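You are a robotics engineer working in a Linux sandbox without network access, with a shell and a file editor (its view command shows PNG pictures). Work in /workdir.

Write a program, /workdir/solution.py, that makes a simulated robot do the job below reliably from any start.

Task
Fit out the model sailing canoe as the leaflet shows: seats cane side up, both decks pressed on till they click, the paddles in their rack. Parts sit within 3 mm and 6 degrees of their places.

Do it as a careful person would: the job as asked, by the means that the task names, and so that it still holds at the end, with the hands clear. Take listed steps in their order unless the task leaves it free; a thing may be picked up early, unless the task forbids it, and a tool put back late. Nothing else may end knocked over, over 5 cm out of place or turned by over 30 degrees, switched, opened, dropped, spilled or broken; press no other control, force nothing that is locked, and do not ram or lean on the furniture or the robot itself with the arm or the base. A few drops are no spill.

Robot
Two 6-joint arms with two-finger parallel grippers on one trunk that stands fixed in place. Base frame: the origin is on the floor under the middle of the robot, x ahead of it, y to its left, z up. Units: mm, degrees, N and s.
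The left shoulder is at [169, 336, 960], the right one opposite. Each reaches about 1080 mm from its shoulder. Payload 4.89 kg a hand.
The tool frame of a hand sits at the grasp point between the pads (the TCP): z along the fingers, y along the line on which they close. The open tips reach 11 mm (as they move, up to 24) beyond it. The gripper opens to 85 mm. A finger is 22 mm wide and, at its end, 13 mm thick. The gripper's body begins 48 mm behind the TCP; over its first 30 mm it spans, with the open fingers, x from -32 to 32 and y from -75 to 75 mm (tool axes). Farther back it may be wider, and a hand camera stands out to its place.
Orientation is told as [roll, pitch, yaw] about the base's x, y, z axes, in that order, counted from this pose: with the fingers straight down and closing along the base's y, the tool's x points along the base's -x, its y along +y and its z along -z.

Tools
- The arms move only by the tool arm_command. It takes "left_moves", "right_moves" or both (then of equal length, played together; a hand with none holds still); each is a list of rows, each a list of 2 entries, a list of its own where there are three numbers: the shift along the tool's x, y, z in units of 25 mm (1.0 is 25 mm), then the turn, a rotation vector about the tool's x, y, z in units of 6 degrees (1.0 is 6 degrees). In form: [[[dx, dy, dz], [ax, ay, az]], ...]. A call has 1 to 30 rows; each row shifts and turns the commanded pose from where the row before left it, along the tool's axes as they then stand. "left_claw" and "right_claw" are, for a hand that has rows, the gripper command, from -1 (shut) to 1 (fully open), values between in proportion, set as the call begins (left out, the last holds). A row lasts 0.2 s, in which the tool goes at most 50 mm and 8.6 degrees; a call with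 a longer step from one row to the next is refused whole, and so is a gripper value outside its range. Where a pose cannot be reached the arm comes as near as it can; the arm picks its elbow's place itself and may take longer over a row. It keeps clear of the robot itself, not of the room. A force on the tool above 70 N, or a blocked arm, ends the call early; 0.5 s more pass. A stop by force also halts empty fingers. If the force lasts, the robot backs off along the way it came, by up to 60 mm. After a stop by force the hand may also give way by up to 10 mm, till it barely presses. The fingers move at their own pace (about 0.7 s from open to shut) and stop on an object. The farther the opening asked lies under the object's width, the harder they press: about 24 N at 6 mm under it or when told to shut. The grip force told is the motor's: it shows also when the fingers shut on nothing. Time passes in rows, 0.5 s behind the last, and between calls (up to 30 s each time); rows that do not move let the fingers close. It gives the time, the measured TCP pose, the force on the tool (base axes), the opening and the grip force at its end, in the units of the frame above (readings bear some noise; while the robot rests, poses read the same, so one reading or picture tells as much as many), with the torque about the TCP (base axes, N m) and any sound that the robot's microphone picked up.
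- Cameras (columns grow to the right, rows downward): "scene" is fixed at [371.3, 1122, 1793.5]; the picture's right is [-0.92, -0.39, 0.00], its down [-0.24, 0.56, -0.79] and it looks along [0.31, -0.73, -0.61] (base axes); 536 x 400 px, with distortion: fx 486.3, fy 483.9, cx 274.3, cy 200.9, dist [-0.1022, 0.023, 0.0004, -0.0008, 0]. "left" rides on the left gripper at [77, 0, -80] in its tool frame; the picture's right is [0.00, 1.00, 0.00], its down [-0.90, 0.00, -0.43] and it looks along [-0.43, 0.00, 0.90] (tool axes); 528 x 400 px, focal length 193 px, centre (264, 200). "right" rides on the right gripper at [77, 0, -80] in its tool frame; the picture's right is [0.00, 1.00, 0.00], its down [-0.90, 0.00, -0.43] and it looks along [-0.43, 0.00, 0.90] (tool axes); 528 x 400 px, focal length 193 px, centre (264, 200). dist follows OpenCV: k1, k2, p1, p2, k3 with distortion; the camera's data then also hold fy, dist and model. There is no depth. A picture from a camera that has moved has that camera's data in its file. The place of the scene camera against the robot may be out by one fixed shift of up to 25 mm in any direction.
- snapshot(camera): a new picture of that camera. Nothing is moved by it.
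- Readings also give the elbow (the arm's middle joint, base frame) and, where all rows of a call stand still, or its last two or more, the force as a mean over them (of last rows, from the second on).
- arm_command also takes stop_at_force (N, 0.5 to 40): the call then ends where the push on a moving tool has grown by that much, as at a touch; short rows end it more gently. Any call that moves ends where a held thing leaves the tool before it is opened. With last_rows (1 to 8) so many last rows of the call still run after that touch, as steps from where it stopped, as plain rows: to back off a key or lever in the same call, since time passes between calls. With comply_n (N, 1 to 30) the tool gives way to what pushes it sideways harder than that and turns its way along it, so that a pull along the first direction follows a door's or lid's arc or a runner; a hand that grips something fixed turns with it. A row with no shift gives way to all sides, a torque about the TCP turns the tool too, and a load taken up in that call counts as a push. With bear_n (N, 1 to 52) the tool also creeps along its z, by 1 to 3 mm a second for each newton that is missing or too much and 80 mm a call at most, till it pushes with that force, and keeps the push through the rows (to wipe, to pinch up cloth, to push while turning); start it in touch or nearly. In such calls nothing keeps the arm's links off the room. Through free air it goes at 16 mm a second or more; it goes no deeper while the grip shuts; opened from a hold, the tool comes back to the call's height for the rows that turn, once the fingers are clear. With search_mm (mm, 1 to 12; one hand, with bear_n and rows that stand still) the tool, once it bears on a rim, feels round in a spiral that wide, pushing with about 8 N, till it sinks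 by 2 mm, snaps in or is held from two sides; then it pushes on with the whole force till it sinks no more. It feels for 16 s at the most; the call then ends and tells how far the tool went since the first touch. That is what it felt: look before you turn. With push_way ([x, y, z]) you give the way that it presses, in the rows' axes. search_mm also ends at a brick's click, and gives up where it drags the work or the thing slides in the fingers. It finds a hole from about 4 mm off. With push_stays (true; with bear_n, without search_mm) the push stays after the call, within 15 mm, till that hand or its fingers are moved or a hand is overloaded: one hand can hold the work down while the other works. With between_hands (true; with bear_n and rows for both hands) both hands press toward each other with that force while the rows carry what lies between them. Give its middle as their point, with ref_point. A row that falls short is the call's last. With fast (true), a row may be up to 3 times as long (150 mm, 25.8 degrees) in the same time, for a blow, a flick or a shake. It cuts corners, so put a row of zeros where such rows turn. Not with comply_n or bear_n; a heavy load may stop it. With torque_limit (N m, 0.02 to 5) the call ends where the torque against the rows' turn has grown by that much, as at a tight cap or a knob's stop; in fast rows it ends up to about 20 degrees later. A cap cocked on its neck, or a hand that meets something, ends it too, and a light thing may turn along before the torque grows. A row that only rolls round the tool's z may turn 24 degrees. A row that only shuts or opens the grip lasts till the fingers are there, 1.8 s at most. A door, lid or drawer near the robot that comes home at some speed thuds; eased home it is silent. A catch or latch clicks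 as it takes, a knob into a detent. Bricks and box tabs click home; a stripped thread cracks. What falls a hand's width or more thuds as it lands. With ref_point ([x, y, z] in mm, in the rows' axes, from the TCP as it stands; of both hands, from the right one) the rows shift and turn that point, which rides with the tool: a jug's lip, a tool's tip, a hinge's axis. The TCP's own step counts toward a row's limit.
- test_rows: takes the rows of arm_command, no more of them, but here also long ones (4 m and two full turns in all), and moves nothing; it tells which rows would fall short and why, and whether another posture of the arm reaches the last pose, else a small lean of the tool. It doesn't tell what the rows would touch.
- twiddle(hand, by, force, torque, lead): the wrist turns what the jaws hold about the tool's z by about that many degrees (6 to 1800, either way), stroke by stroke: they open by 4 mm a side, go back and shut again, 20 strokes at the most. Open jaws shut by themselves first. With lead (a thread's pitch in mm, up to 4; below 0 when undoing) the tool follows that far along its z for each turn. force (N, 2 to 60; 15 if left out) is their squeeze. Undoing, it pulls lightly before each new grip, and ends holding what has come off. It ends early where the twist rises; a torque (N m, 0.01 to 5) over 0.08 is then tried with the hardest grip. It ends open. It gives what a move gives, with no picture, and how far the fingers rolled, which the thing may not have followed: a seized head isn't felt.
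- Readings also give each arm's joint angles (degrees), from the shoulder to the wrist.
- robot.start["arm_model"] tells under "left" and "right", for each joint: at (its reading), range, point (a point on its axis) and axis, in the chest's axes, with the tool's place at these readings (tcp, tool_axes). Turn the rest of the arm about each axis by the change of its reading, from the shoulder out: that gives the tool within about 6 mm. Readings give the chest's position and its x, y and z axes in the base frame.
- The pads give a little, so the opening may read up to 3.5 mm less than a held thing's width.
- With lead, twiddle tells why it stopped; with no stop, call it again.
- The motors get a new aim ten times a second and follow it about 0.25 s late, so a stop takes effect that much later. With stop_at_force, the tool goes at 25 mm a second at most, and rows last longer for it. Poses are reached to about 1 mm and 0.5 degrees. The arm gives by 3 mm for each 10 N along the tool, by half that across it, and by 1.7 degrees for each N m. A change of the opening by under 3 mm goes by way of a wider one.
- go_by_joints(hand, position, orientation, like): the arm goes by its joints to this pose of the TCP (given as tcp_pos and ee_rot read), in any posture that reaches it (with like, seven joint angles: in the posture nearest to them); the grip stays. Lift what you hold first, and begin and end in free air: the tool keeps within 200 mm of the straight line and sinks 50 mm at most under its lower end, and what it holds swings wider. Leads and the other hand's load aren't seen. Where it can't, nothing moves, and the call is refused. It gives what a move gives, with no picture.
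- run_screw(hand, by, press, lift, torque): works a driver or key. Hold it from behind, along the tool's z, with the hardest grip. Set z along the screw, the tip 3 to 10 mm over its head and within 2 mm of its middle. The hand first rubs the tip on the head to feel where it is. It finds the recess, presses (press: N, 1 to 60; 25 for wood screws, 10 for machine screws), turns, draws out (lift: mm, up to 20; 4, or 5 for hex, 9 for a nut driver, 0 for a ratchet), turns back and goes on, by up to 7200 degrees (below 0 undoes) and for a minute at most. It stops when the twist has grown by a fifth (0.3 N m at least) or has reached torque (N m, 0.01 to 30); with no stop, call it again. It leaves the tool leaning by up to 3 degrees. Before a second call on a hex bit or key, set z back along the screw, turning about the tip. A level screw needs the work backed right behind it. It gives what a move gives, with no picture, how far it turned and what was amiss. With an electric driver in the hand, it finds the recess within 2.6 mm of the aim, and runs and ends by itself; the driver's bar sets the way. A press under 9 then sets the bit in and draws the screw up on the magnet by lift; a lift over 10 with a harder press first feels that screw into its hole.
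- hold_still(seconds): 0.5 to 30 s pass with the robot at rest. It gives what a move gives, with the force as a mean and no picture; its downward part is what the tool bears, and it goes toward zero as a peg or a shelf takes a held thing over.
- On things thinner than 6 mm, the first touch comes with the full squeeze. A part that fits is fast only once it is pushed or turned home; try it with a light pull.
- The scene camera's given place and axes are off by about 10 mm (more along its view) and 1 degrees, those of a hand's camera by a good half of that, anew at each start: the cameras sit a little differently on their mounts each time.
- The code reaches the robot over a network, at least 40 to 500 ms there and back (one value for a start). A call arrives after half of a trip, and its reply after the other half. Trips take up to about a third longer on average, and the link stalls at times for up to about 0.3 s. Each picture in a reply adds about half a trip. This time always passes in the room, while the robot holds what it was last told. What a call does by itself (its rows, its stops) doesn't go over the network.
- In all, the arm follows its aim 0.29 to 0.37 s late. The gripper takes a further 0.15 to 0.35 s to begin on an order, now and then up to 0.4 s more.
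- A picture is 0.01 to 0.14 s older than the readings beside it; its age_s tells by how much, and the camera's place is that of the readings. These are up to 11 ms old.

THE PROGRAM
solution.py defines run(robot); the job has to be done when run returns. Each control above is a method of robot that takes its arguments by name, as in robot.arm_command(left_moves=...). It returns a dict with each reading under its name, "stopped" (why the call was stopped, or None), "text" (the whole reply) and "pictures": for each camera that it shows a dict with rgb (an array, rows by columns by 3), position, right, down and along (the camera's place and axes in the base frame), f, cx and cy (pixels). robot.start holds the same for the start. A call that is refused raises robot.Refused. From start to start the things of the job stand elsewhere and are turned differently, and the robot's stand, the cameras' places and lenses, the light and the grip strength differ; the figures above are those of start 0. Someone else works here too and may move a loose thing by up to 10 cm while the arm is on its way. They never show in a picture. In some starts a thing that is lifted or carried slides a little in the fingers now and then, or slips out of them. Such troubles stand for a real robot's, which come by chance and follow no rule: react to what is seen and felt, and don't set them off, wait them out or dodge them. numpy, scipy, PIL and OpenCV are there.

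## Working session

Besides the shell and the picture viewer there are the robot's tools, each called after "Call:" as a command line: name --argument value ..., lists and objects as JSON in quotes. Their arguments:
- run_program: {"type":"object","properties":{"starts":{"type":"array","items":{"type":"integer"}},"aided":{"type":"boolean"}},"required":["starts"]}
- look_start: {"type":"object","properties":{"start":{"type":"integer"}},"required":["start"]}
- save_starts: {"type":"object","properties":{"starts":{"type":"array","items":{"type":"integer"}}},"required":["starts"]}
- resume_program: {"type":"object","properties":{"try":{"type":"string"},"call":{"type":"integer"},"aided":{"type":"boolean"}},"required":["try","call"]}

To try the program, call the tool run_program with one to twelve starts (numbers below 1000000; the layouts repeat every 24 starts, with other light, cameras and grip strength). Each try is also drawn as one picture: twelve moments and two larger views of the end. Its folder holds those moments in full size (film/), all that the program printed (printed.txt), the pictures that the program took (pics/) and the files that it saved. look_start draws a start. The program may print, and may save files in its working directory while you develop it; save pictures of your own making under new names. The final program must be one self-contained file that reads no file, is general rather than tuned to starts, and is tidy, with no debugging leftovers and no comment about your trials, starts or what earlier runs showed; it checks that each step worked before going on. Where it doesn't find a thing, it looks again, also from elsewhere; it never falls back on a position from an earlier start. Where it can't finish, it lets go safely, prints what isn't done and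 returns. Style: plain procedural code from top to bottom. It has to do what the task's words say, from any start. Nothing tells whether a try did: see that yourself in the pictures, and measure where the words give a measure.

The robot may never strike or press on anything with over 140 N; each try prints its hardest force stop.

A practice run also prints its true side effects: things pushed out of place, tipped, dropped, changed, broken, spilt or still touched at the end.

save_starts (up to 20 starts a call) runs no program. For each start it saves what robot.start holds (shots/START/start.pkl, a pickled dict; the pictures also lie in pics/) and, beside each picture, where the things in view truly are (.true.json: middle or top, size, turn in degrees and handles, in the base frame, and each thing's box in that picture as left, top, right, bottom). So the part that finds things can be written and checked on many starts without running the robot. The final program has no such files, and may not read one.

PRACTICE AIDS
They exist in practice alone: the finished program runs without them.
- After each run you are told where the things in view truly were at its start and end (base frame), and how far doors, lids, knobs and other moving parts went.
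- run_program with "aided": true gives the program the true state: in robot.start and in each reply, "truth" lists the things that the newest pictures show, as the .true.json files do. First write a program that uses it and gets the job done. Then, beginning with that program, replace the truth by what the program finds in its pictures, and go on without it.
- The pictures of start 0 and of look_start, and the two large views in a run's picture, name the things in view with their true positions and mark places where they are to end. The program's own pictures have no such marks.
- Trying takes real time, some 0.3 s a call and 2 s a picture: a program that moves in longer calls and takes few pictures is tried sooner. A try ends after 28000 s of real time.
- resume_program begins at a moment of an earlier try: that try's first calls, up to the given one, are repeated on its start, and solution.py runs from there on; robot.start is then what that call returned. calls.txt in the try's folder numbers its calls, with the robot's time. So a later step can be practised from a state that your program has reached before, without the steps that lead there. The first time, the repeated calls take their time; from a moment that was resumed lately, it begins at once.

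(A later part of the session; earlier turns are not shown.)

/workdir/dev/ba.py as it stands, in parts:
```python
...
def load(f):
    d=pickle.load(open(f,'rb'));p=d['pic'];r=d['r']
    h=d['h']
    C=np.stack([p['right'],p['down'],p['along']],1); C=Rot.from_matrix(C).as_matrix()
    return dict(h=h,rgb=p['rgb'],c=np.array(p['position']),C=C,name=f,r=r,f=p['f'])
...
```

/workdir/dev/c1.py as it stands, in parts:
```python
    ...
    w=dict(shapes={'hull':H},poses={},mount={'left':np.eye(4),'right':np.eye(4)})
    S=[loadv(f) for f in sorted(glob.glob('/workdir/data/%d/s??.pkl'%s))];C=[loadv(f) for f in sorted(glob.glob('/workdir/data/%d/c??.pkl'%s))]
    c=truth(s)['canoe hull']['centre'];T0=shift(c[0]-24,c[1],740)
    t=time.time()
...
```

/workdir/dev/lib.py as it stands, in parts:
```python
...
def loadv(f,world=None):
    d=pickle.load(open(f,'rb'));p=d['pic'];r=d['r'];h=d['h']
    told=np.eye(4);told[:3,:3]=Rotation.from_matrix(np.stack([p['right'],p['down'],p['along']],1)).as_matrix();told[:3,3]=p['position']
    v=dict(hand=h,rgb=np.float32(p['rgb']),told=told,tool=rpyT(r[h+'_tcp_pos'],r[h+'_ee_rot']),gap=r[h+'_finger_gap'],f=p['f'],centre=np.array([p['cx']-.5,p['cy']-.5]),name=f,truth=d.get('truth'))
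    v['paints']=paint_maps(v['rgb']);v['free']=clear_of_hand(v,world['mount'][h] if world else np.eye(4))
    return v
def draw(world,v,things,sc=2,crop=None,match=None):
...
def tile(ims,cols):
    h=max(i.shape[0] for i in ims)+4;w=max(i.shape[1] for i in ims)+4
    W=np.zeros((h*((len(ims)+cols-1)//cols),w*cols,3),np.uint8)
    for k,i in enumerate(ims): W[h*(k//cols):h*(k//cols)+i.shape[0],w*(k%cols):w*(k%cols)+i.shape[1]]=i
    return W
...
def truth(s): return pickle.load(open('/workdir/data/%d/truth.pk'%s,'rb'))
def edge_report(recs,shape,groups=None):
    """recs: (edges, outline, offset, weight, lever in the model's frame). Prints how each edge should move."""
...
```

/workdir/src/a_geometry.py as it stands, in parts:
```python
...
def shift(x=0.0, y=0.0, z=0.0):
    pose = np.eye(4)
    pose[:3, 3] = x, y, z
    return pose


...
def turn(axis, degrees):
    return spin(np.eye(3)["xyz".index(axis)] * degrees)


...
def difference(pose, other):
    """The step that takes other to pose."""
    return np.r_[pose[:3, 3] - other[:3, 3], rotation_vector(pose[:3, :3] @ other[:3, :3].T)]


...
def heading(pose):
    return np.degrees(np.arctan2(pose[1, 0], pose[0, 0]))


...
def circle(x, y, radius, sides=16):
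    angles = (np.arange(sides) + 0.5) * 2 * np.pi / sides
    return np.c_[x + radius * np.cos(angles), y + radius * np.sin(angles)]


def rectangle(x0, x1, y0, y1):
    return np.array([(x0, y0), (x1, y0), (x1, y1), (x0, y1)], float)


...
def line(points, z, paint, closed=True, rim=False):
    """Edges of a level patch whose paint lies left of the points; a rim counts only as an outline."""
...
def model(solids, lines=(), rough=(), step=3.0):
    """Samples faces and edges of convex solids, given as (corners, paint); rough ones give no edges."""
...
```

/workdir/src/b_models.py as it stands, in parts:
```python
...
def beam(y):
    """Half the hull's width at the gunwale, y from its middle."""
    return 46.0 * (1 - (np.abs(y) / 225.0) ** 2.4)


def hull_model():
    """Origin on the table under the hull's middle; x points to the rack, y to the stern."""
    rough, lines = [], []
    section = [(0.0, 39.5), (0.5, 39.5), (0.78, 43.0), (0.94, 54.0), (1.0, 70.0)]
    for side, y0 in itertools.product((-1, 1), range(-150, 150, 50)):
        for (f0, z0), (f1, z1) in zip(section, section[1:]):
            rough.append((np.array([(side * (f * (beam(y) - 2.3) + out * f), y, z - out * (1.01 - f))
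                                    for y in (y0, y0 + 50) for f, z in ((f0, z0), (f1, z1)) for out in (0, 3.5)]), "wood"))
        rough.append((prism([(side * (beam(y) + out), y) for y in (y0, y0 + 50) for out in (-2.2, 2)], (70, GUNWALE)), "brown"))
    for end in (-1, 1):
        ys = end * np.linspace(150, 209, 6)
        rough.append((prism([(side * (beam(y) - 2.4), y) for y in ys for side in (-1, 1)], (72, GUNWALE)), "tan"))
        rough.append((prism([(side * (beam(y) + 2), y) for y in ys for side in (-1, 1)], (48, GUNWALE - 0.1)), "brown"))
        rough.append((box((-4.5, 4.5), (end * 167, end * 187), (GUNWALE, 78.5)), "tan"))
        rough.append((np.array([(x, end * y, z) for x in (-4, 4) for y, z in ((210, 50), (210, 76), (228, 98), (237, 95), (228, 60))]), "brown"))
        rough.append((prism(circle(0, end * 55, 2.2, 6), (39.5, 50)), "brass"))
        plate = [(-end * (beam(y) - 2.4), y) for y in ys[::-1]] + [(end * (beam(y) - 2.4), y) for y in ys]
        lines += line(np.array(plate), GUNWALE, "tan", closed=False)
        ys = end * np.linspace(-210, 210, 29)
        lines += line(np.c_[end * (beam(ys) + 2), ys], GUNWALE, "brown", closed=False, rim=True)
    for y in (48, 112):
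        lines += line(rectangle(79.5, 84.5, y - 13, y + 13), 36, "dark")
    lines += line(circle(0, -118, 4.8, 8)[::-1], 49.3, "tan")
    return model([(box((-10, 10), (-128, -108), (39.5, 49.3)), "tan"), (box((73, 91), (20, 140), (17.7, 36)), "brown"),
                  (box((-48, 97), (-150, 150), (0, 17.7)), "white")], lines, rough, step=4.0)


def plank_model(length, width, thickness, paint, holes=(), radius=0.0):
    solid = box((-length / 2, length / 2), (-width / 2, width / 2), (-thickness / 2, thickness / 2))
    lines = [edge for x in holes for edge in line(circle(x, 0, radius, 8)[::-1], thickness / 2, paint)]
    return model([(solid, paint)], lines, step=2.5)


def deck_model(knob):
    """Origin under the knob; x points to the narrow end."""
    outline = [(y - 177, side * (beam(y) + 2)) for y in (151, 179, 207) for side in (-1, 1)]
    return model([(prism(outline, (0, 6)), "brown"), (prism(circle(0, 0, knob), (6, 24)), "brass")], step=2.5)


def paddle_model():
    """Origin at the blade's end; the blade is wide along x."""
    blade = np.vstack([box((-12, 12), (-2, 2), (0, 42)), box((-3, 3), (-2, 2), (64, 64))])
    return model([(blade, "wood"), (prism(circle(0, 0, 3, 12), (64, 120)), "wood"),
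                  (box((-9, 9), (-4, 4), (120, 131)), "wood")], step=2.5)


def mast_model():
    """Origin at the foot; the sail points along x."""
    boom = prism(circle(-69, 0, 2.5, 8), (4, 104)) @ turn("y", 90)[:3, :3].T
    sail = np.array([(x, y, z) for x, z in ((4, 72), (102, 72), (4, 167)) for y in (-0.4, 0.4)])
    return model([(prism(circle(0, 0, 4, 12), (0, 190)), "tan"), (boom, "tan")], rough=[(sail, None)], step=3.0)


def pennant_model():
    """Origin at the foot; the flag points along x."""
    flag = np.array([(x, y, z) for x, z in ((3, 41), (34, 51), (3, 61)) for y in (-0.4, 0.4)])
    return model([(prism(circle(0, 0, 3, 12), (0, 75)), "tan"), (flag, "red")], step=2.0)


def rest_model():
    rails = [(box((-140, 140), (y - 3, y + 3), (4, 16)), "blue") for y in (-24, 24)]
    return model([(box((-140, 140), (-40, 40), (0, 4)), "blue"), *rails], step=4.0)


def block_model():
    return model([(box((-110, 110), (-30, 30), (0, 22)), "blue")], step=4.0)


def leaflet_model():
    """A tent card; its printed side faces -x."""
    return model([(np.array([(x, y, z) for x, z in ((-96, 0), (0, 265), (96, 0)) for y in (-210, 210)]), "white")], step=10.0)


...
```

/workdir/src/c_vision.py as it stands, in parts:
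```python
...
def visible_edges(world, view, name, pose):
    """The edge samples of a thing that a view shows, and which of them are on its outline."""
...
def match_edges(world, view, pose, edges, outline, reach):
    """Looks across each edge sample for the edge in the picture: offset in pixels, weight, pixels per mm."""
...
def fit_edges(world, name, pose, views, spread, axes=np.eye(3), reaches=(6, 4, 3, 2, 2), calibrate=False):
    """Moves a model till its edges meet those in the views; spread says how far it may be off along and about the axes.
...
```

View /tmp/a.png

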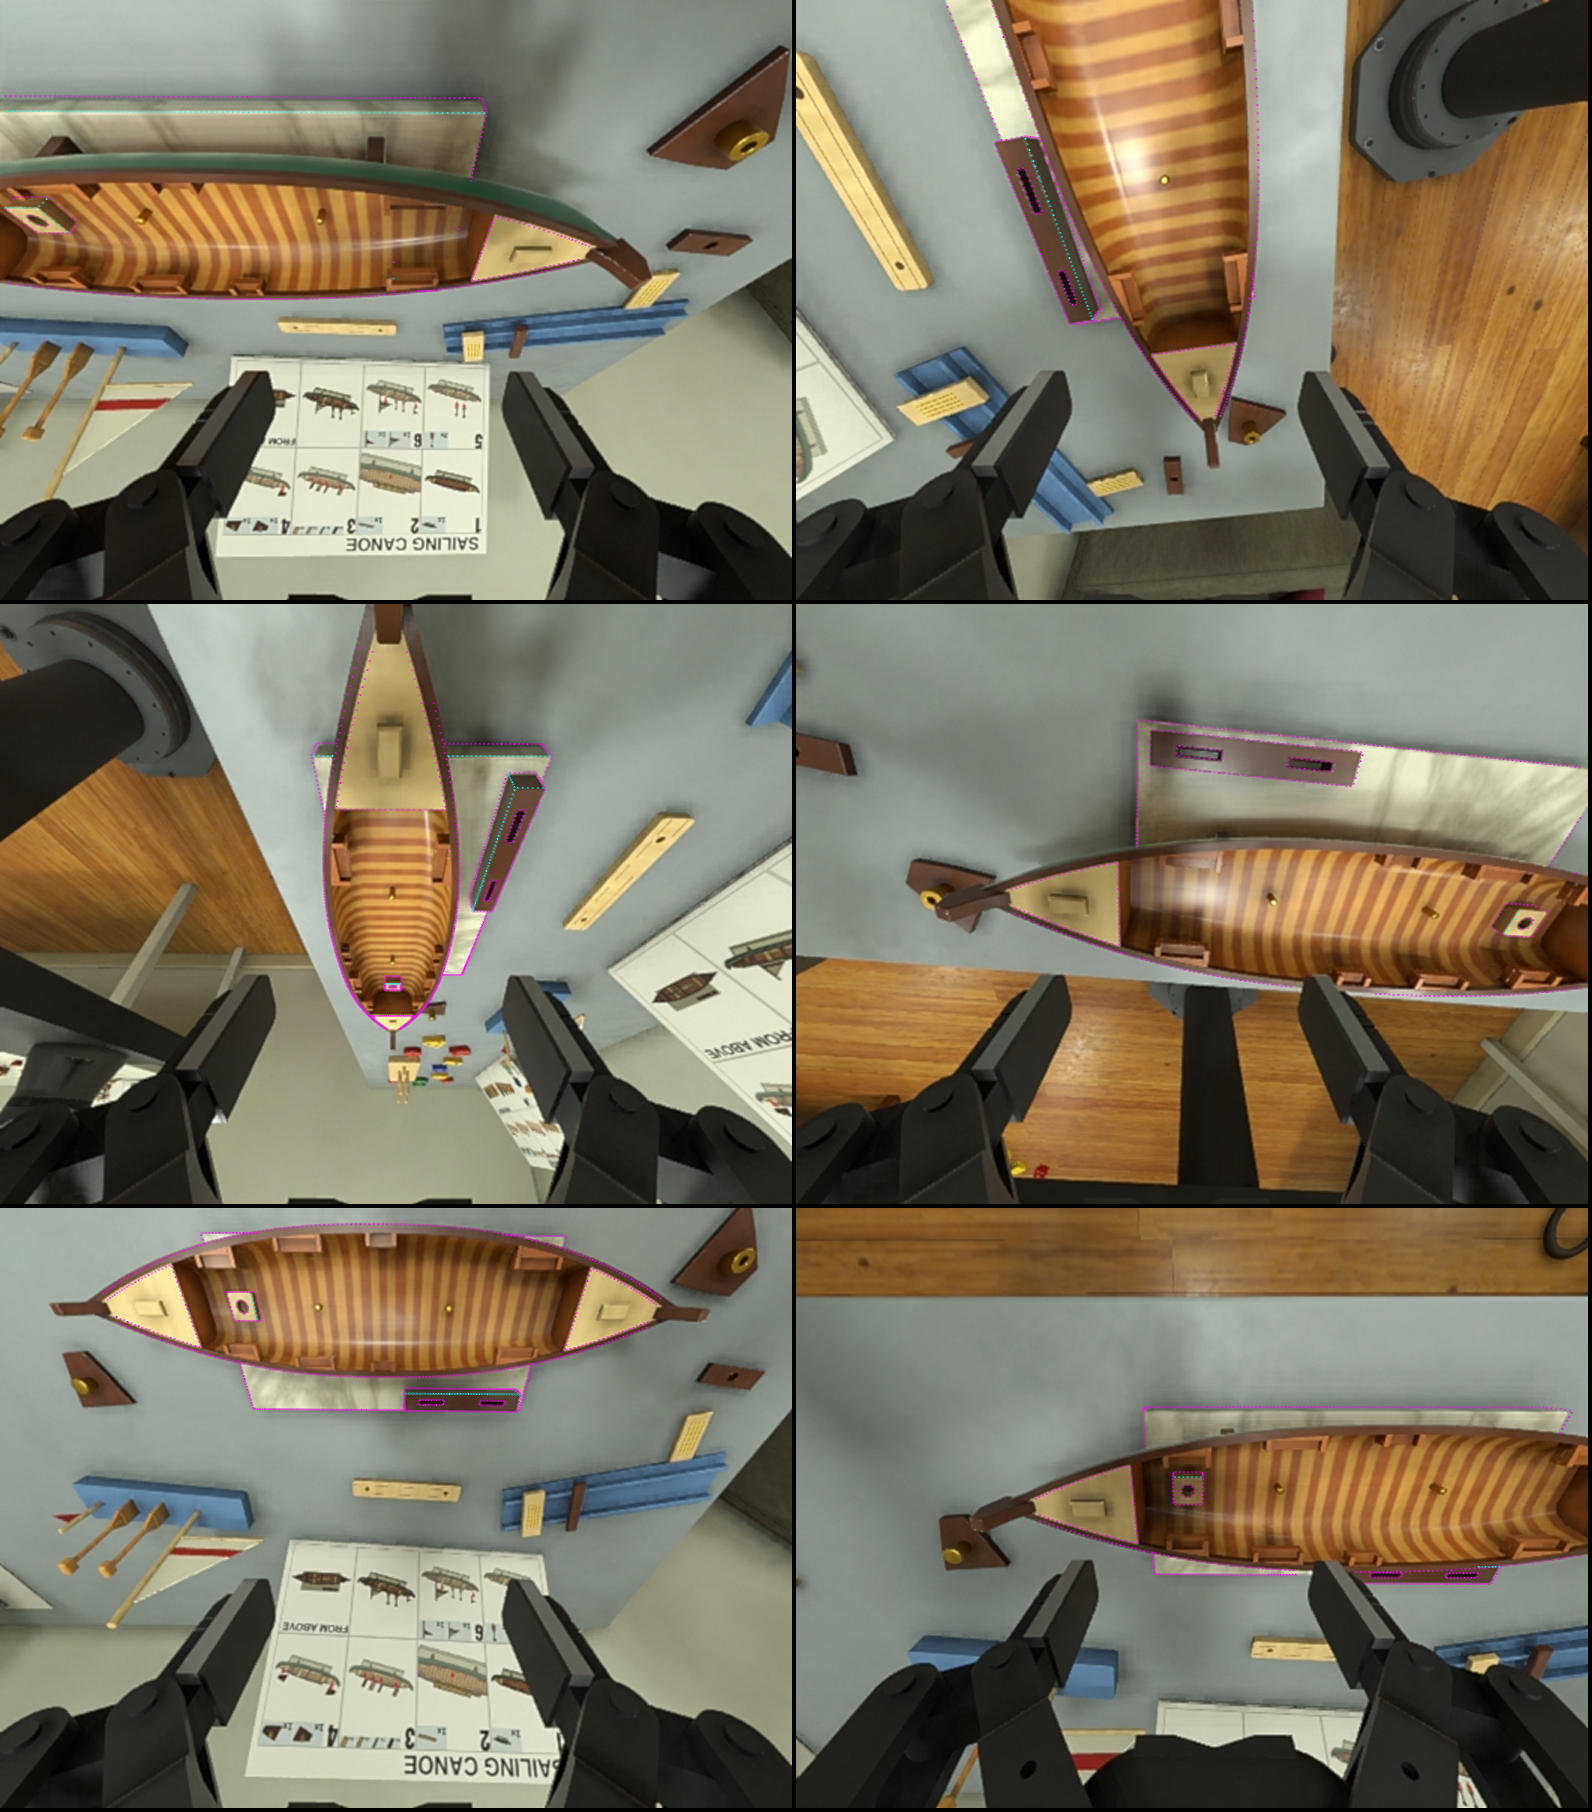

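```bash
cd /workdir/dev && cat > c2.py <<'EOF'
from lib import *
from multiprocessing import Pool
cv2.setNumThreads(1)
H=hull_model()
free=len(sys.argv)>1
def one(s):
    w=dict(shapes={'hull':H},poses={},mount={'left':np.eye(4),'right':np.eye(4)})
    S=[loadv(f) for f in sorted(glob.glob('/workdir/data/%d/s??.pkl'%s))];C=[loadv(f) for f in sorted(glob.glob('/workdir/data/%d/c??.pkl'%s))]
    c=truth(s)['canoe hull']['centre'];T0=shift(c[0]-24,c[1],740)
    T,q=fit_edges(w,'hull',T0,S,[10,10,3,.03,.03,3],reaches=(12,9,6,4,3),calibrate=True)
    T,q=fit_edges(w,'hull',T,S+C,[10,10,3,.003,.003,3],reaches=(9,6,4,3,2,2),calibrate=True)
    recs=[]
    for v in C:
        e,o=visible_edges(w,v,'hull',T);off,wt,lv,_=match_edges(w,v,T,e,o,3)
        recs.append((e,o,off,wt,lv@T[:3,:3]))
    return T,T0,q,w['mount'],recs
with Pool(2) as p: R=p.map(one,range(24))
D=np.array([difference(r[0],r[1]) for r in R]);print(D.mean(0),D.std(0),np.round([r[2] for r in R],2))
M=np.array([difference(m,np.eye(4)) for r in R for m in r[3].values()]);print(M.mean(0),M.std(0),np.abs(M).max(0))
pickle.dump([(r[0],r[3]) for r in R],open('cal.pkl','wb'))
def groups(e):
    g=e[:,14].astype(int).copy();x,y,z=e[:,:3].T
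    rim=(e[:,13]==1)&(z>73); g[rim]=1000+100*(x[rim]>0)+(np.abs(y[rim])//45)
    pl=(e[:,13]==2)&(z>73); st=pl&(np.abs(np.abs(y)-150)<.01); g[pl]=2000+100*(x[pl]>0)+(np.abs(y[pl])-150)//24; g[st]=2500+(y[st]>0)
    g[(e[:,13]==2)&(abs(z-49.3)<1.5)]=3000
    return g
edge_report([x for r in R for x in r[4]],H,groups)
EOF
export OMP_NUM_THREADS=1 OPENBLAS_NUM_THREADS=1; time python3 c2.py
```

```text
[-0.13  0.07 -0.45  0.    0.   -0.04] [0.19 0.23 0.25 0.01 0.   0.06] [0.82 0.78 0.76 0.82 0.79 0.84 0.8  0.8  0.83 0.82 0.8  0.83 0.81 0.82 0.82 0.81 0.82 0.84 0.82 0.81 0.78 0.82 0.82 0.77]
[-0.04  0.25 -0.23 -0.05  0.04 -0.04] [3.1  3.46 6.37 0.36 0.36 0.34] [10.26  7.67 16.52  0.81  0.89  0.73]
78 out at [82. 35. 36.] n 369 frac 1.00 move [ 0.    0.44 -0.21] bias -0.35 mad 0.27 w 0.47
79 out at [84.5 47.7 36. ] n 1573 frac 1.00 move [ 0.08 -0.   -0.91] bias -0.28 mad 0.19 w 0.50
80 out at [82. 61. 36.] n 332 frac 1.00 move [ 0.   -0.79 -0.4 ] bias -0.52 mad 0.27 w 0.42
81 out at [79.5 47.7 36. ] n 1565 frac 1.00 move [ 0.21 -0.   -0.37] bias -0.06 mad 0.17 w 0.49
82 out at [82. 99. 36.] n 339 frac 1.00 move [-0.    0.34 -0.28] bias -0.23 mad 0.26 w 0.43
83 out at [ 84.5 111.8  36. ] n 1481 frac 1.00 move [ 0.06 -0.   -1.  ] bias -0.32 mad 0.19 w 0.48
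84 out at [ 82. 125.  36.] n 318 frac 1.00 move [-0.   -0.65 -0.45] bias -0.49 mad 0.28 w 0.44
85 out at [ 79.5 111.9  36. ] n 1484 frac 1.00 move [-0.03  0.   -0.23] bias 0.11 mad 0.22 w 0.47
94 out at [ -10.  -117.7   39.5] n 689 frac 0.98 move [ 0.53 -0.    0.21] bias -0.46 mad 0.48 w 0.37
95 out at [   0.1 -108.    39.5] n 1033 frac 1.00 move [-0.   -1.06 -0.22] bias -0.54 mad 0.42 w 0.34
96 out at [  -0.  -128.    39.5] n 133 frac 1.00 move [-0.   -0.19  0.26] bias 0.05 mad 0.37 w 0.10
97 out at [  10.  -118.    39.5] n 336 frac 1.00 move [-1.68  0.    3.99] bias -2.41 mad 0.43 w 0.56
98 out at [  10.  -128.    44.4] n 214 frac 1.00 move [-0.56  0.94  0.  ] bias -0.50 mad 0.59 w 0.42
99 out at [ -10.  -128.    44.6] n 376 frac 0.99 move [0.93 0.44 0.  ] bias -0.84 mad 0.37 w 0.42
100 out at [   0.  -128.    49.3] n 1341 frac 1.00 move [-0.    0.25 -0.1 ] bias -0.21 mad 0.25 w 0.76
100 cre at [  -0.  -128.    49.3] n 168 frac 1.00 move [ 0.   -0.09 -0.02] bias -0.06 mad 0.32 w 0.35
101 out at [  10.  -108.    44.4] n 447 frac 1.00 move [-0.65 -0.64  0.  ] bias -0.63 mad 0.31 w 0.31
102 out at [  10.  -118.    49.3] n 1176 frac 1.00 move [-0.32 -0.   -0.15] bias -0.35 mad 0.21 w 0.71
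102 cre at [  10.  -118.    49.3] n 161 frac 1.00 move [ 0.17 -0.    0.03] bias -0.13 mad 0.14 w 0.32
103 out at [ -10.  -108.    44.4] n 212 frac 1.00 move [ 1.02 -0.62  0.  ] bias -0.65 mad 0.28 w 0.19
103 cre at [ -10.  -108.    44.5] n 40 frac 0.53 move [ 0.08  0.68 -0.  ] bias 0.44 mad 0.74 w 0.08
104 out at [ -10.  -118.    49.3] n 686 frac 1.00 move [ 0.25  0.   -1.02] bias -0.44 mad 0.19 w 0.83
104 cre at [ -10.  -117.9   49.3] n 505 frac 0.99 move [-0.3  -0.    0.86] bias 0.26 mad 0.35 w 0.27
105 out at [   0.  -108.    49.3] n 469 frac 1.00 move [ 0.   -0.19 -0.67] bias -0.39 mad 0.24 w 0.59
105 cre at [   0.  -108.    49.3] n 840 frac 1.00 move [ 0.   -0.05 -0.49] bias -0.32 mad 0.19 w 0.34
106 out at [73.  77.3 17.7] n 3512 frac 1.00 move [ 0.49 -0.    0.42] bias -0.52 mad 0.17 w 0.63
107 out at [ 82.  140.   17.7] n 144 frac 1.00 move [ 0.   -0.63  0.67] bias -0.97 mad 0.17 w 0.76
108 out at [82.  20.  17.7] n 423 frac 1.00 move [0.   0.12 1.17] bias -0.70 mad 0.21 w 0.72
110 out at [91.  20.  26.8] n 505 frac 1.00 move [-0.16  0.76 -0.  ] bias -0.51 mad 0.19 w 0.74
111 out at [73.  20.  26.9] n 477 frac 1.00 move [ 0.56  0.11 -0.  ] bias -0.48 mad 0.15 w 0.73
111 cre at [73.  20.  27.3] n 143 frac 0.98 move [ 0.37 -0.13  0.  ] bias -0.43 mad 0.27 w 0.23
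112 out at [82.1 20.  36. ] n 460 frac 0.97 move [ 0.   -0.06 -0.88] bias -0.40 mad 0.23 w 0.67
112 cre at [81.9 20.  36. ] n 430 frac 1.00 move [-0.   -0.13 -0.35] bias -0.38 mad 0.24 w 0.28
113 out at [ 91.  140.   26.9] n 168 frac 1.00 move [-0.47 -0.76 -0.  ] bias -1.09 mad 0.14 w 0.79
114 out at [91.  80.3 36. ] n 7323 frac 1.00 move [ 0.09 -0.   -1.06] bias -0.35 mad 0.14 w 0.76
115 out at [ 73.  140.   27.4] n 524 frac 1.00 move [ 0.66 -0.55  0.  ] bias -0.49 mad 0.20 w 0.66
115 cre at [ 73. 140.  27.] n 164 frac 0.98 move [-0.81  0.04 -0.  ] bias -0.72 mad 0.31 w 0.22
116 out at [73.  78.9 36. ] n 1769 frac 1.00 move [0.36 0.   0.03] bias -0.41 mad 0.18 w 0.58
116 cre at [73. 85. 36.] n 3029 frac 1.00 move [ 0.19  0.   -0.68] bias -0.09 mad 0.35 w 0.21
117 out at [ 82.3 140.   36. ] n 783 frac 1.00 move [-0.   -0.34 -0.65] bias -0.49 mad 0.22 w 0.77
117 cre at [ 81.9 140.   36. ] n 143 frac 0.99 move [ 0.   -0.46  0.21] bias 0.54 mad 0.26 w 0.25
118 out at [-48.  -0.   0.] n 10301 frac 1.00 move [ 1.68  0.   -2.11] bias -0.91 mad 0.87 w 0.44
119 out at [ 44.1 150.    0. ] n 672 frac 0.98 move [ 0.    0.41 -0.16] bias 0.44 mad 1.27 w 0.15
120 out at [  44. -150.    0.] n 660 frac 0.96 move [-0.    1.39 -0.85] bias -1.17 mad 0.87 w 0.13
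122 out at [  97.  -150.     8.8] n 144 frac 1.00 move [-1.34  0.68 -0.  ] bias -1.49 mad 0.43 w 0.27
123 out at [ -48.  -150.     8.8] n 606 frac 1.00 move [0.93 0.92 0.  ] bias -1.24 mad 0.47 w 0.36
124 out at [  38.5 -150.    17.7] n 2939 frac 1.00 move [ 0.    0.6  -0.16] bias -0.47 mad 0.31 w 0.48
124 cre at [  44.6 -150.    17.7] n 665 frac 0.96 move [ 0.    0.02 -0.1 ] bias -0.01 mad 0.27 w 0.27
125 out at [ 97.  150.    8.8] n 144 frac 1.00 move [-0.36 -1.22  0.  ] bias -1.08 mad 0.57 w 0.25
126 out at [ 97.  -36.   17.7] n 12176 frac 1.00 move [-0.02  0.   -1.23] bias -0.40 mad 0.20 w 0.72
127 out at [-48.  150.    8.8] n 587 frac 1.00 move [ 0.63 -1.05 -0.  ] bias -1.14 mad 0.38 w 0.46
128 out at [-48.    0.9  17.7] n 1306 frac 1.00 move [ 0.41  0.   -0.76] bias -0.47 mad 0.35 w 0.48
128 cre at [-48.   -0.4  17.7] n 4870 frac 1.00 move [-0.01  0.   -0.21] bias -0.11 mad 0.22 w 0.27
129 out at [ 31.4 150.   17.7] n 2531 frac 1.00 move [-0.   -0.38 -0.64] bias -0.52 mad 0.32 w 0.35
129 cre at [ 44.8 150.   17.7] n 657 frac 0.95 move [ 0.   -0.03  0.27] bias 0.22 mad 0.32 w 0.23
1000 out at [-47.7   0.1  74. ] n 2884 frac 0.99 move [-0.01  0.05 -0.27] bias -0.07 mad 0.14 w 0.56
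1001 out at [-45.2   0.1  74. ] n 3541 frac 1.00 move [-0.08  0.18 -0.27] bias -0.03 mad 0.14 w 0.55
1002 out at [-39.1   0.1  74. ] n 3593 frac 1.00 move [-0.24  0.2  -0.15] bias 0.12 mad 0.17 w 0.72
1003 out at [-28.5  -2.2  74. ] n 3772 frac 1.00 move [-0.52  0.21 -0.11] bias 0.40 mad 0.20 w 0.70
1004 out at [-15.3  -1.3  74. ] n 2017 frac 1.00 move [-1.01  0.14 -0.16] bias 0.70 mad 0.24 w 0.61
1100 out at [47.7 -0.1 74. ] n 4863 frac 0.99 move [-0.05  0.05  0.27] bias 0.07 mad 0.15 w 0.70
1101 out at [45.3 -0.2 74. ] n 5046 frac 1.00 move [0.05 0.07 0.24] bias 0.15 mad 0.18 w 0.66
1102 out at [39.1 -0.1 74. ] n 5213 frac 1.00 move [ 0.38 -0.25  0.03] bias 0.32 mad 0.18 w 0.65
1103 out at [28.6 -1.  74. ] n 5040 frac 1.00 move [ 0.66 -0.45  0.05] bias 0.52 mad 0.20 w 0.63
1104 out at [15.3  0.5 74. ] n 2584 frac 1.00 move [ 1.14 -0.43 -0.03] bias 0.77 mad 0.24 w 0.52
2000 out at [-22.7  -1.   74. ] n 2413 frac 1.00 move [-0.4   0.26 -0.06] bias 0.40 mad 0.25 w 0.82
2001 out at [-14.4   1.1  74. ] n 2362 frac 1.00 move [-0.6   0.29 -0.09] bias 0.55 mad 0.23 w 0.85
2002 out at [-7.6  1.3 74. ] n 1220 frac 1.00 move [-0.77  0.28 -0.1 ] bias 0.76 mad 0.25 w 0.86
2100 out at [22.8 -0.4 74. ] n 2502 frac 1.00 move [ 0.72 -0.24 -0.21] bias 0.53 mad 0.22 w 0.80
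2101 out at [14.5  1.  74. ] n 2375 frac 1.00 move [ 0.92 -0.26 -0.26] bias 0.70 mad 0.21 w 0.83
2102 out at [ 7.6  1.3 74. ] n 1222 frac 1.00 move [ 1.07 -0.27 -0.26] bias 0.87 mad 0.21 w 0.85
2500 out at [   0.2 -150.    74. ] n 3030 frac 1.00 move [ 0.    0.1  -0.23] bias 0.14 mad 0.20 w 0.84
2501 out at [  0.2 150.   74. ] n 2979 frac 1.00 move [-0.   -0.25 -0.38] bias 0.35 mad 0.20 w 0.81
3000 out at [  -0.  -118.    49.3] n 1728 frac 1.00 move [ 0.14 -0.04 -0.41] bias 0.02 mad 0.25 w 0.78
real	1m24.030s
user	2m40.252s
sys	0m2.147s
```

```bash
cd /workdir/src && python3 - <<'EOF'
s=open('b_models.py').read()
s=s.replace("/ 225.0) ** 2.4)","/ 228.2) ** 2.4)")
s=s.replace('''        lines += line(rectangle(79.5, 84.5, y - 13, y + 13), 36, "dark")
    lines += line(circle(0, -118, 4.8, 8)[::-1], 49.3, "tan")
    return model([(box((-10, 10), (-128, -108), (39.5, 49.3)), "tan"), (box((73, 91), (20, 140), (17.7, 36)), "brown"),
                  (box((-48, 97), (-150, 150), (0, 17.7)), "white")], lines, rough, step=4.0)
''','''        lines += line(rectangle(79.5, 84.5, y - 12.5, y + 12.5), 35.5, "dark")
    lines += line(circle(0, -118, 5.0, 8)[::-1], 49.2, "tan")
    for xs, ys, zs, paint in (((-9.8, 9.8), (-127.8, -108.2), (39.5, 49.2), "tan"),
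                              ((-47.7, 96.7), (-149.6, 149.6), (0, 17.0), "white")):
        rough.append((box(xs, ys, zs), paint))
        lines += line(rectangle(*xs, *ys), zs[1], paint, rim=True)
    return model([(box((73.3, 90.7), (20.4, 139.6), (17.0, 35.5)), "brown")], lines, rough, step=4.0)
''')
open('b_models.py','w').write(s)
EOF
cd ../dev; export OMP_NUM_THREADS=1 OPENBLAS_NUM_THREADS=1; python3 c2.py | awk 'NR<3 || /n [0-9]{4}/ || /n [0-9][0-9][0-9][0-9]/'
```

```text
[-0.03 -0.03  0.47  0.   -0.   -0.01] [0.18 0.25 0.26 0.   0.   0.08] [0.96 0.94 0.92 0.96 0.96 0.97 0.95 0.96 0.95 0.96 0.96 0.96 0.96 0.96 0.96 0.95 0.96 0.96 0.97 0.96 0.95 0.95 0.97 0.94]
[-0.02  1.   -1.06 -0.02  0.03 -0.05] [3.09 3.48 6.36 0.36 0.36 0.34] [10.29  8.63 17.34  0.8   0.85  0.75]
79 out at [84.5 47.7 35.5] n 1574 frac 1.00 move [-0.14 -0.   -0.05] bias -0.10 mad 0.17 w 0.51
81 out at [79.5 47.7 35.5] n 1568 frac 1.00 move [-0.03  0.    0.55] bias -0.18 mad 0.18 w 0.50
83 out at [ 84.5 111.9  35.5] n 1475 frac 1.00 move [-0.11 -0.   -0.17] bias -0.13 mad 0.16 w 0.49
85 out at [ 79.5 111.9  35.5] n 1479 frac 1.00 move [-0.18 -0.    0.62] bias -0.07 mad 0.21 w 0.48
94 out at [   0.  -127.8   49.2] n 1342 frac 1.00 move [ 0.    0.07 -0.05] bias -0.03 mad 0.24 w 0.77
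95 out at [   9.8 -118.    49.2] n 1176 frac 1.00 move [-0.17  0.   -0.24] bias -0.21 mad 0.20 w 0.72
98 out at [  38.5 -149.6   17. ] n 2903 frac 1.00 move [0.   0.22 0.52] bias 0.12 mad 0.27 w 0.49
99 out at [ 96.7 -35.7  17. ] n 12226 frac 1.00 move [-0.02 -0.   -0.12] bias -0.04 mad 0.17 w 0.72
100 out at [ 31.6 149.6  17. ] n 2510 frac 1.00 move [-0.    0.05  0.28] bias 0.23 mad 0.30 w 0.35
101 out at [-47.7   1.8  17. ] n 1055 frac 1.00 move [ 0.02 -0.   -0.11] bias -0.02 mad 0.27 w 0.53
102 out at [73.3 77.5 17. ] n 3807 frac 1.00 move [ 0.01 -0.    1.47] bias -0.44 mad 0.16 w 0.62
110 out at [90.7 80.  35.5] n 7273 frac 1.00 move [ 0.16 -0.   -0.2 ] bias 0.05 mad 0.12 w 0.76
112 out at [73.3 79.  35.5] n 1478 frac 1.00 move [-0.2 -0.  -0.1] bias 0.28 mad 0.22 w 0.59
112 cre at [73.3 84.8 35.5] n 3011 frac 1.00 move [-0.09 -0.   -0.16] bias -0.11 mad 0.34 w 0.21
1000 out at [-47.7   0.1  74. ] n 2890 frac 0.99 move [-0.    0.02  0.08] bias 0.02 mad 0.14 w 0.56
1001 out at [-45.3   0.   74. ] n 3538 frac 1.00 move [0.   0.01 0.14] bias 0.04 mad 0.15 w 0.55
1002 out at [-39.4  -0.1  74. ] n 3583 frac 1.00 move [-0.02  0.07  0.15] bias 0.06 mad 0.15 w 0.72
1003 out at [-29.2  -1.5  74. ] n 3815 frac 1.00 move [-0.01  0.05  0.16] bias 0.07 mad 0.14 w 0.70
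1004 out at [-16.4   1.   74. ] n 2089 frac 1.00 move [-0.13  0.02  0.03] bias 0.13 mad 0.15 w 0.61
1100 out at [47.7 -0.1 74. ] n 4860 frac 0.99 move [0.02 0.04 0.03] bias 0.01 mad 0.14 w 0.70
1101 out at [45.3 -0.2 74. ] n 5042 frac 1.00 move [0.03 0.05 0.06] bias 0.04 mad 0.15 w 0.66
1102 out at [39.4 -0.2 74. ] n 5205 frac 1.00 move [ 0.08 -0.02  0.  ] bias 0.04 mad 0.13 w 0.65
1103 out at [29.2 -0.6 74. ] n 5110 frac 1.00 move [ 0.08 -0.17 -0.01] bias 0.05 mad 0.13 w 0.63
1104 out at [16.4  0.  74. ] n 2678 frac 1.00 move [ 0.15 -0.17 -0.07] bias 0.07 mad 0.14 w 0.53
2000 out at [-23.4  -0.9  74. ] n 2417 frac 1.00 move [ 0.08  0.07 -0.05] bias -0.06 mad 0.15 w 0.82
2001 out at [-15.4   0.7  74. ] n 2367 frac 1.00 move [ 0.16  0.11 -0.1 ] bias -0.14 mad 0.15 w 0.85
2002 out at [-8.8  1.1 74. ] n 1223 frac 1.00 move [ 0.2   0.1  -0.11] bias -0.18 mad 0.16 w 0.86
2100 out at [23.5 -0.1 74. ] n 2510 frac 1.00 move [-0.09 -0.   -0.09] bias -0.06 mad 0.16 w 0.80
2101 out at [15.4  0.9 74. ] n 2379 frac 1.00 move [-0.15 -0.01 -0.12] bias -0.15 mad 0.15 w 0.83
2102 out at [ 8.8  1.1 74. ] n 1221 frac 1.00 move [-0.21 -0.05 -0.12] bias -0.24 mad 0.15 w 0.85
2500 out at [   0.3 -150.    74. ] n 3032 frac 1.00 move [-0.    0.06 -0.34] bias 0.17 mad 0.21 w 0.83
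2501 out at [  0.2 150.   74. ] n 2992 frac 1.00 move [-0.   -0.11 -0.27] bias 0.17 mad 0.18 w 0.80
3000 out at [  -0.  -118.    49.2] n 1728 frac 1.00 move [-0.04 -0.03 -0.38] bias 0.14 mad 0.23 w 0.78
```

```bash
cd /workdir/src && cat >> b_models.py <<'EOF'

def build_shapes():
    paddle = paddle_model()
    return {"hull": hull_model(), "rest": rest_model(), "block": block_model(), "leaflet": leaflet_model(),
            "floor board": plank_model(150, 26, 9, "tan", (-55, 55), 3.15),
            "short seat": plank_model(63, 26, 8, "tan"), "long seat": plank_model(79, 26, 8, "tan"),
            "yoke": plank_model(86, 14, 8, "brown"), "mast thwart": plank_model(61, 20, 8, "brown", (0,), 5.2),
            "bow deck": deck_model(7.5), "stern deck": deck_model(8.0),
            "first paddle": paddle, "second paddle": paddle, "mast": mast_model(), "pennant": pennant_model()}


# How the tall parts stand in their block.
IN_BLOCK = {"mast": shift(-45, 0, 6) @ turn("z", 180) @ turn("y", 3.6),
            "first paddle": shift(0, 0, 6) @ turn("z", 90) @ turn("x", -2),
            "second paddle": shift(41, 0, 6) @ turn("z", 90) @ turn("x", -2),
            "pennant": shift(85.5, 0, 6) @ turn("y", 2.3)}

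EOF
cd ../dev && cat >> lib.py <<'EOF'
TN={'short seat':'short seat','long seat':'long seat','yoke':'carrying yoke','mast thwart':'mast thwart','floor board':'floor board','bow deck':'bow deck','stern deck':'stern deck','rest':'parts rest','block':'parts block','leaflet':'canoe leaflet','hull':'canoe hull'}
def true_poses(s):
    T=truth(s);P={}
    for n,k in TN.items():
        if k not in T: continue
        t=T[k];c=t['centre'];y=t['yaw']
        if n=='hull': P[n]=shift(c[0]-24,c[1],740)
        elif n in('rest','block'): P[n]=shift(c[0],c[1],740)@turn('z',y)
        elif n=='leaflet': P[n]=shift(c[0],c[1],740)@turn('z',y+90)
        elif 'deck' in n: P[n]=shift(c[0],c[1],c[2]-12)@turn('z',y)@shift(-2)
        elif n=='floor board': P[n]=shift(*c)@turn('z',y)
        else: P[n]=shift(*c)@turn('z',y+90)
    if 'block' in P:
        for n,T_ in IN_BLOCK.items(): P[n]=P['block']@T_
    return P
_SH=None
def shapes():
    global _SH
    if _SH is None:
        key=hash_src=open('/workdir/src/a_geometry.py').read()+open('/workdir/src/b_models.py').read()
        try:
            k,_SH=pickle.load(open('/tmp/shapes.pkl','rb'));assert k==key
        except Exception:
            _SH=build_shapes();pickle.dump((key,_SH),open('/tmp/shapes.pkl','wb'))
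    return _SH
def calworld(s):
    T,m=pickle.load(open('/workdir/dev/cal.pkl','rb'))[s]
    return dict(shapes=shapes(),poses={'hull':T},mount=m)
def views(s,w,pat='s??'): return [loadv(f,w) for f in sorted(glob.glob('/workdir/data/%d/%s.pkl'%(s,pat)))]
EOF
cat > c3.py <<'EOF'
from lib import *
ims=[]
for s in (4,13):
    w=calworld(s);P=true_poses(s);P['hull']=w['poses']['hull'];w['poses']=P;S=views(s,w)
    print(s,[k for k in TN if k not in P])
    ims+=[draw(w,S[i],{k:v for k,v in P.items() if k!='hull'},1.5)[:450] for i in (0,1,4,3)]
cv2.imwrite('/tmp/a.png',tile(ims,2))
print([(s,[k for k in TN if k not in true_poses(s)]) for s in range(24) if len(true_poses(s))<15])
print([(true_poses(s)['leaflet'][:2,3],round(heading(true_poses(s)['leaflet']))) for s in range(24)])
EOF
python3 c3.py
```

```text
4 []
13 []
[]
[(array([1144.,  162.]), -2), (array([1117.,   37.]), -10), (array([1088.,   -6.]), 2), (array([1114.,   24.]), -3), (array([1121.,   53.]), -4), (array([1143.,   92.]), -1), (array([1119.,   40.]), -2), (array([1133.,   19.]), 1), (array([1099.,   68.]), 0), (array([1069.,  224.]), 0), (array([1146.,  123.]), 0), (array([1166.,  -28.]), 0), (array([1155.,    5.]), 3), (array([1123.,  -23.]), 8), (array([1097.,   39.]), 7), (array([1145.,  -69.]), -2), (array([1141.,  -32.]), -4), (array([1147.,  113.]), 3), (array([1141.,  133.]), 7), (array([1134.,  -17.]), 3), (array([1114.,   46.]), -2), (array([1144.,  167.]), 5), (array([1108.,   66.]), -7), (array([1142.,  -67.]), 5)]
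```

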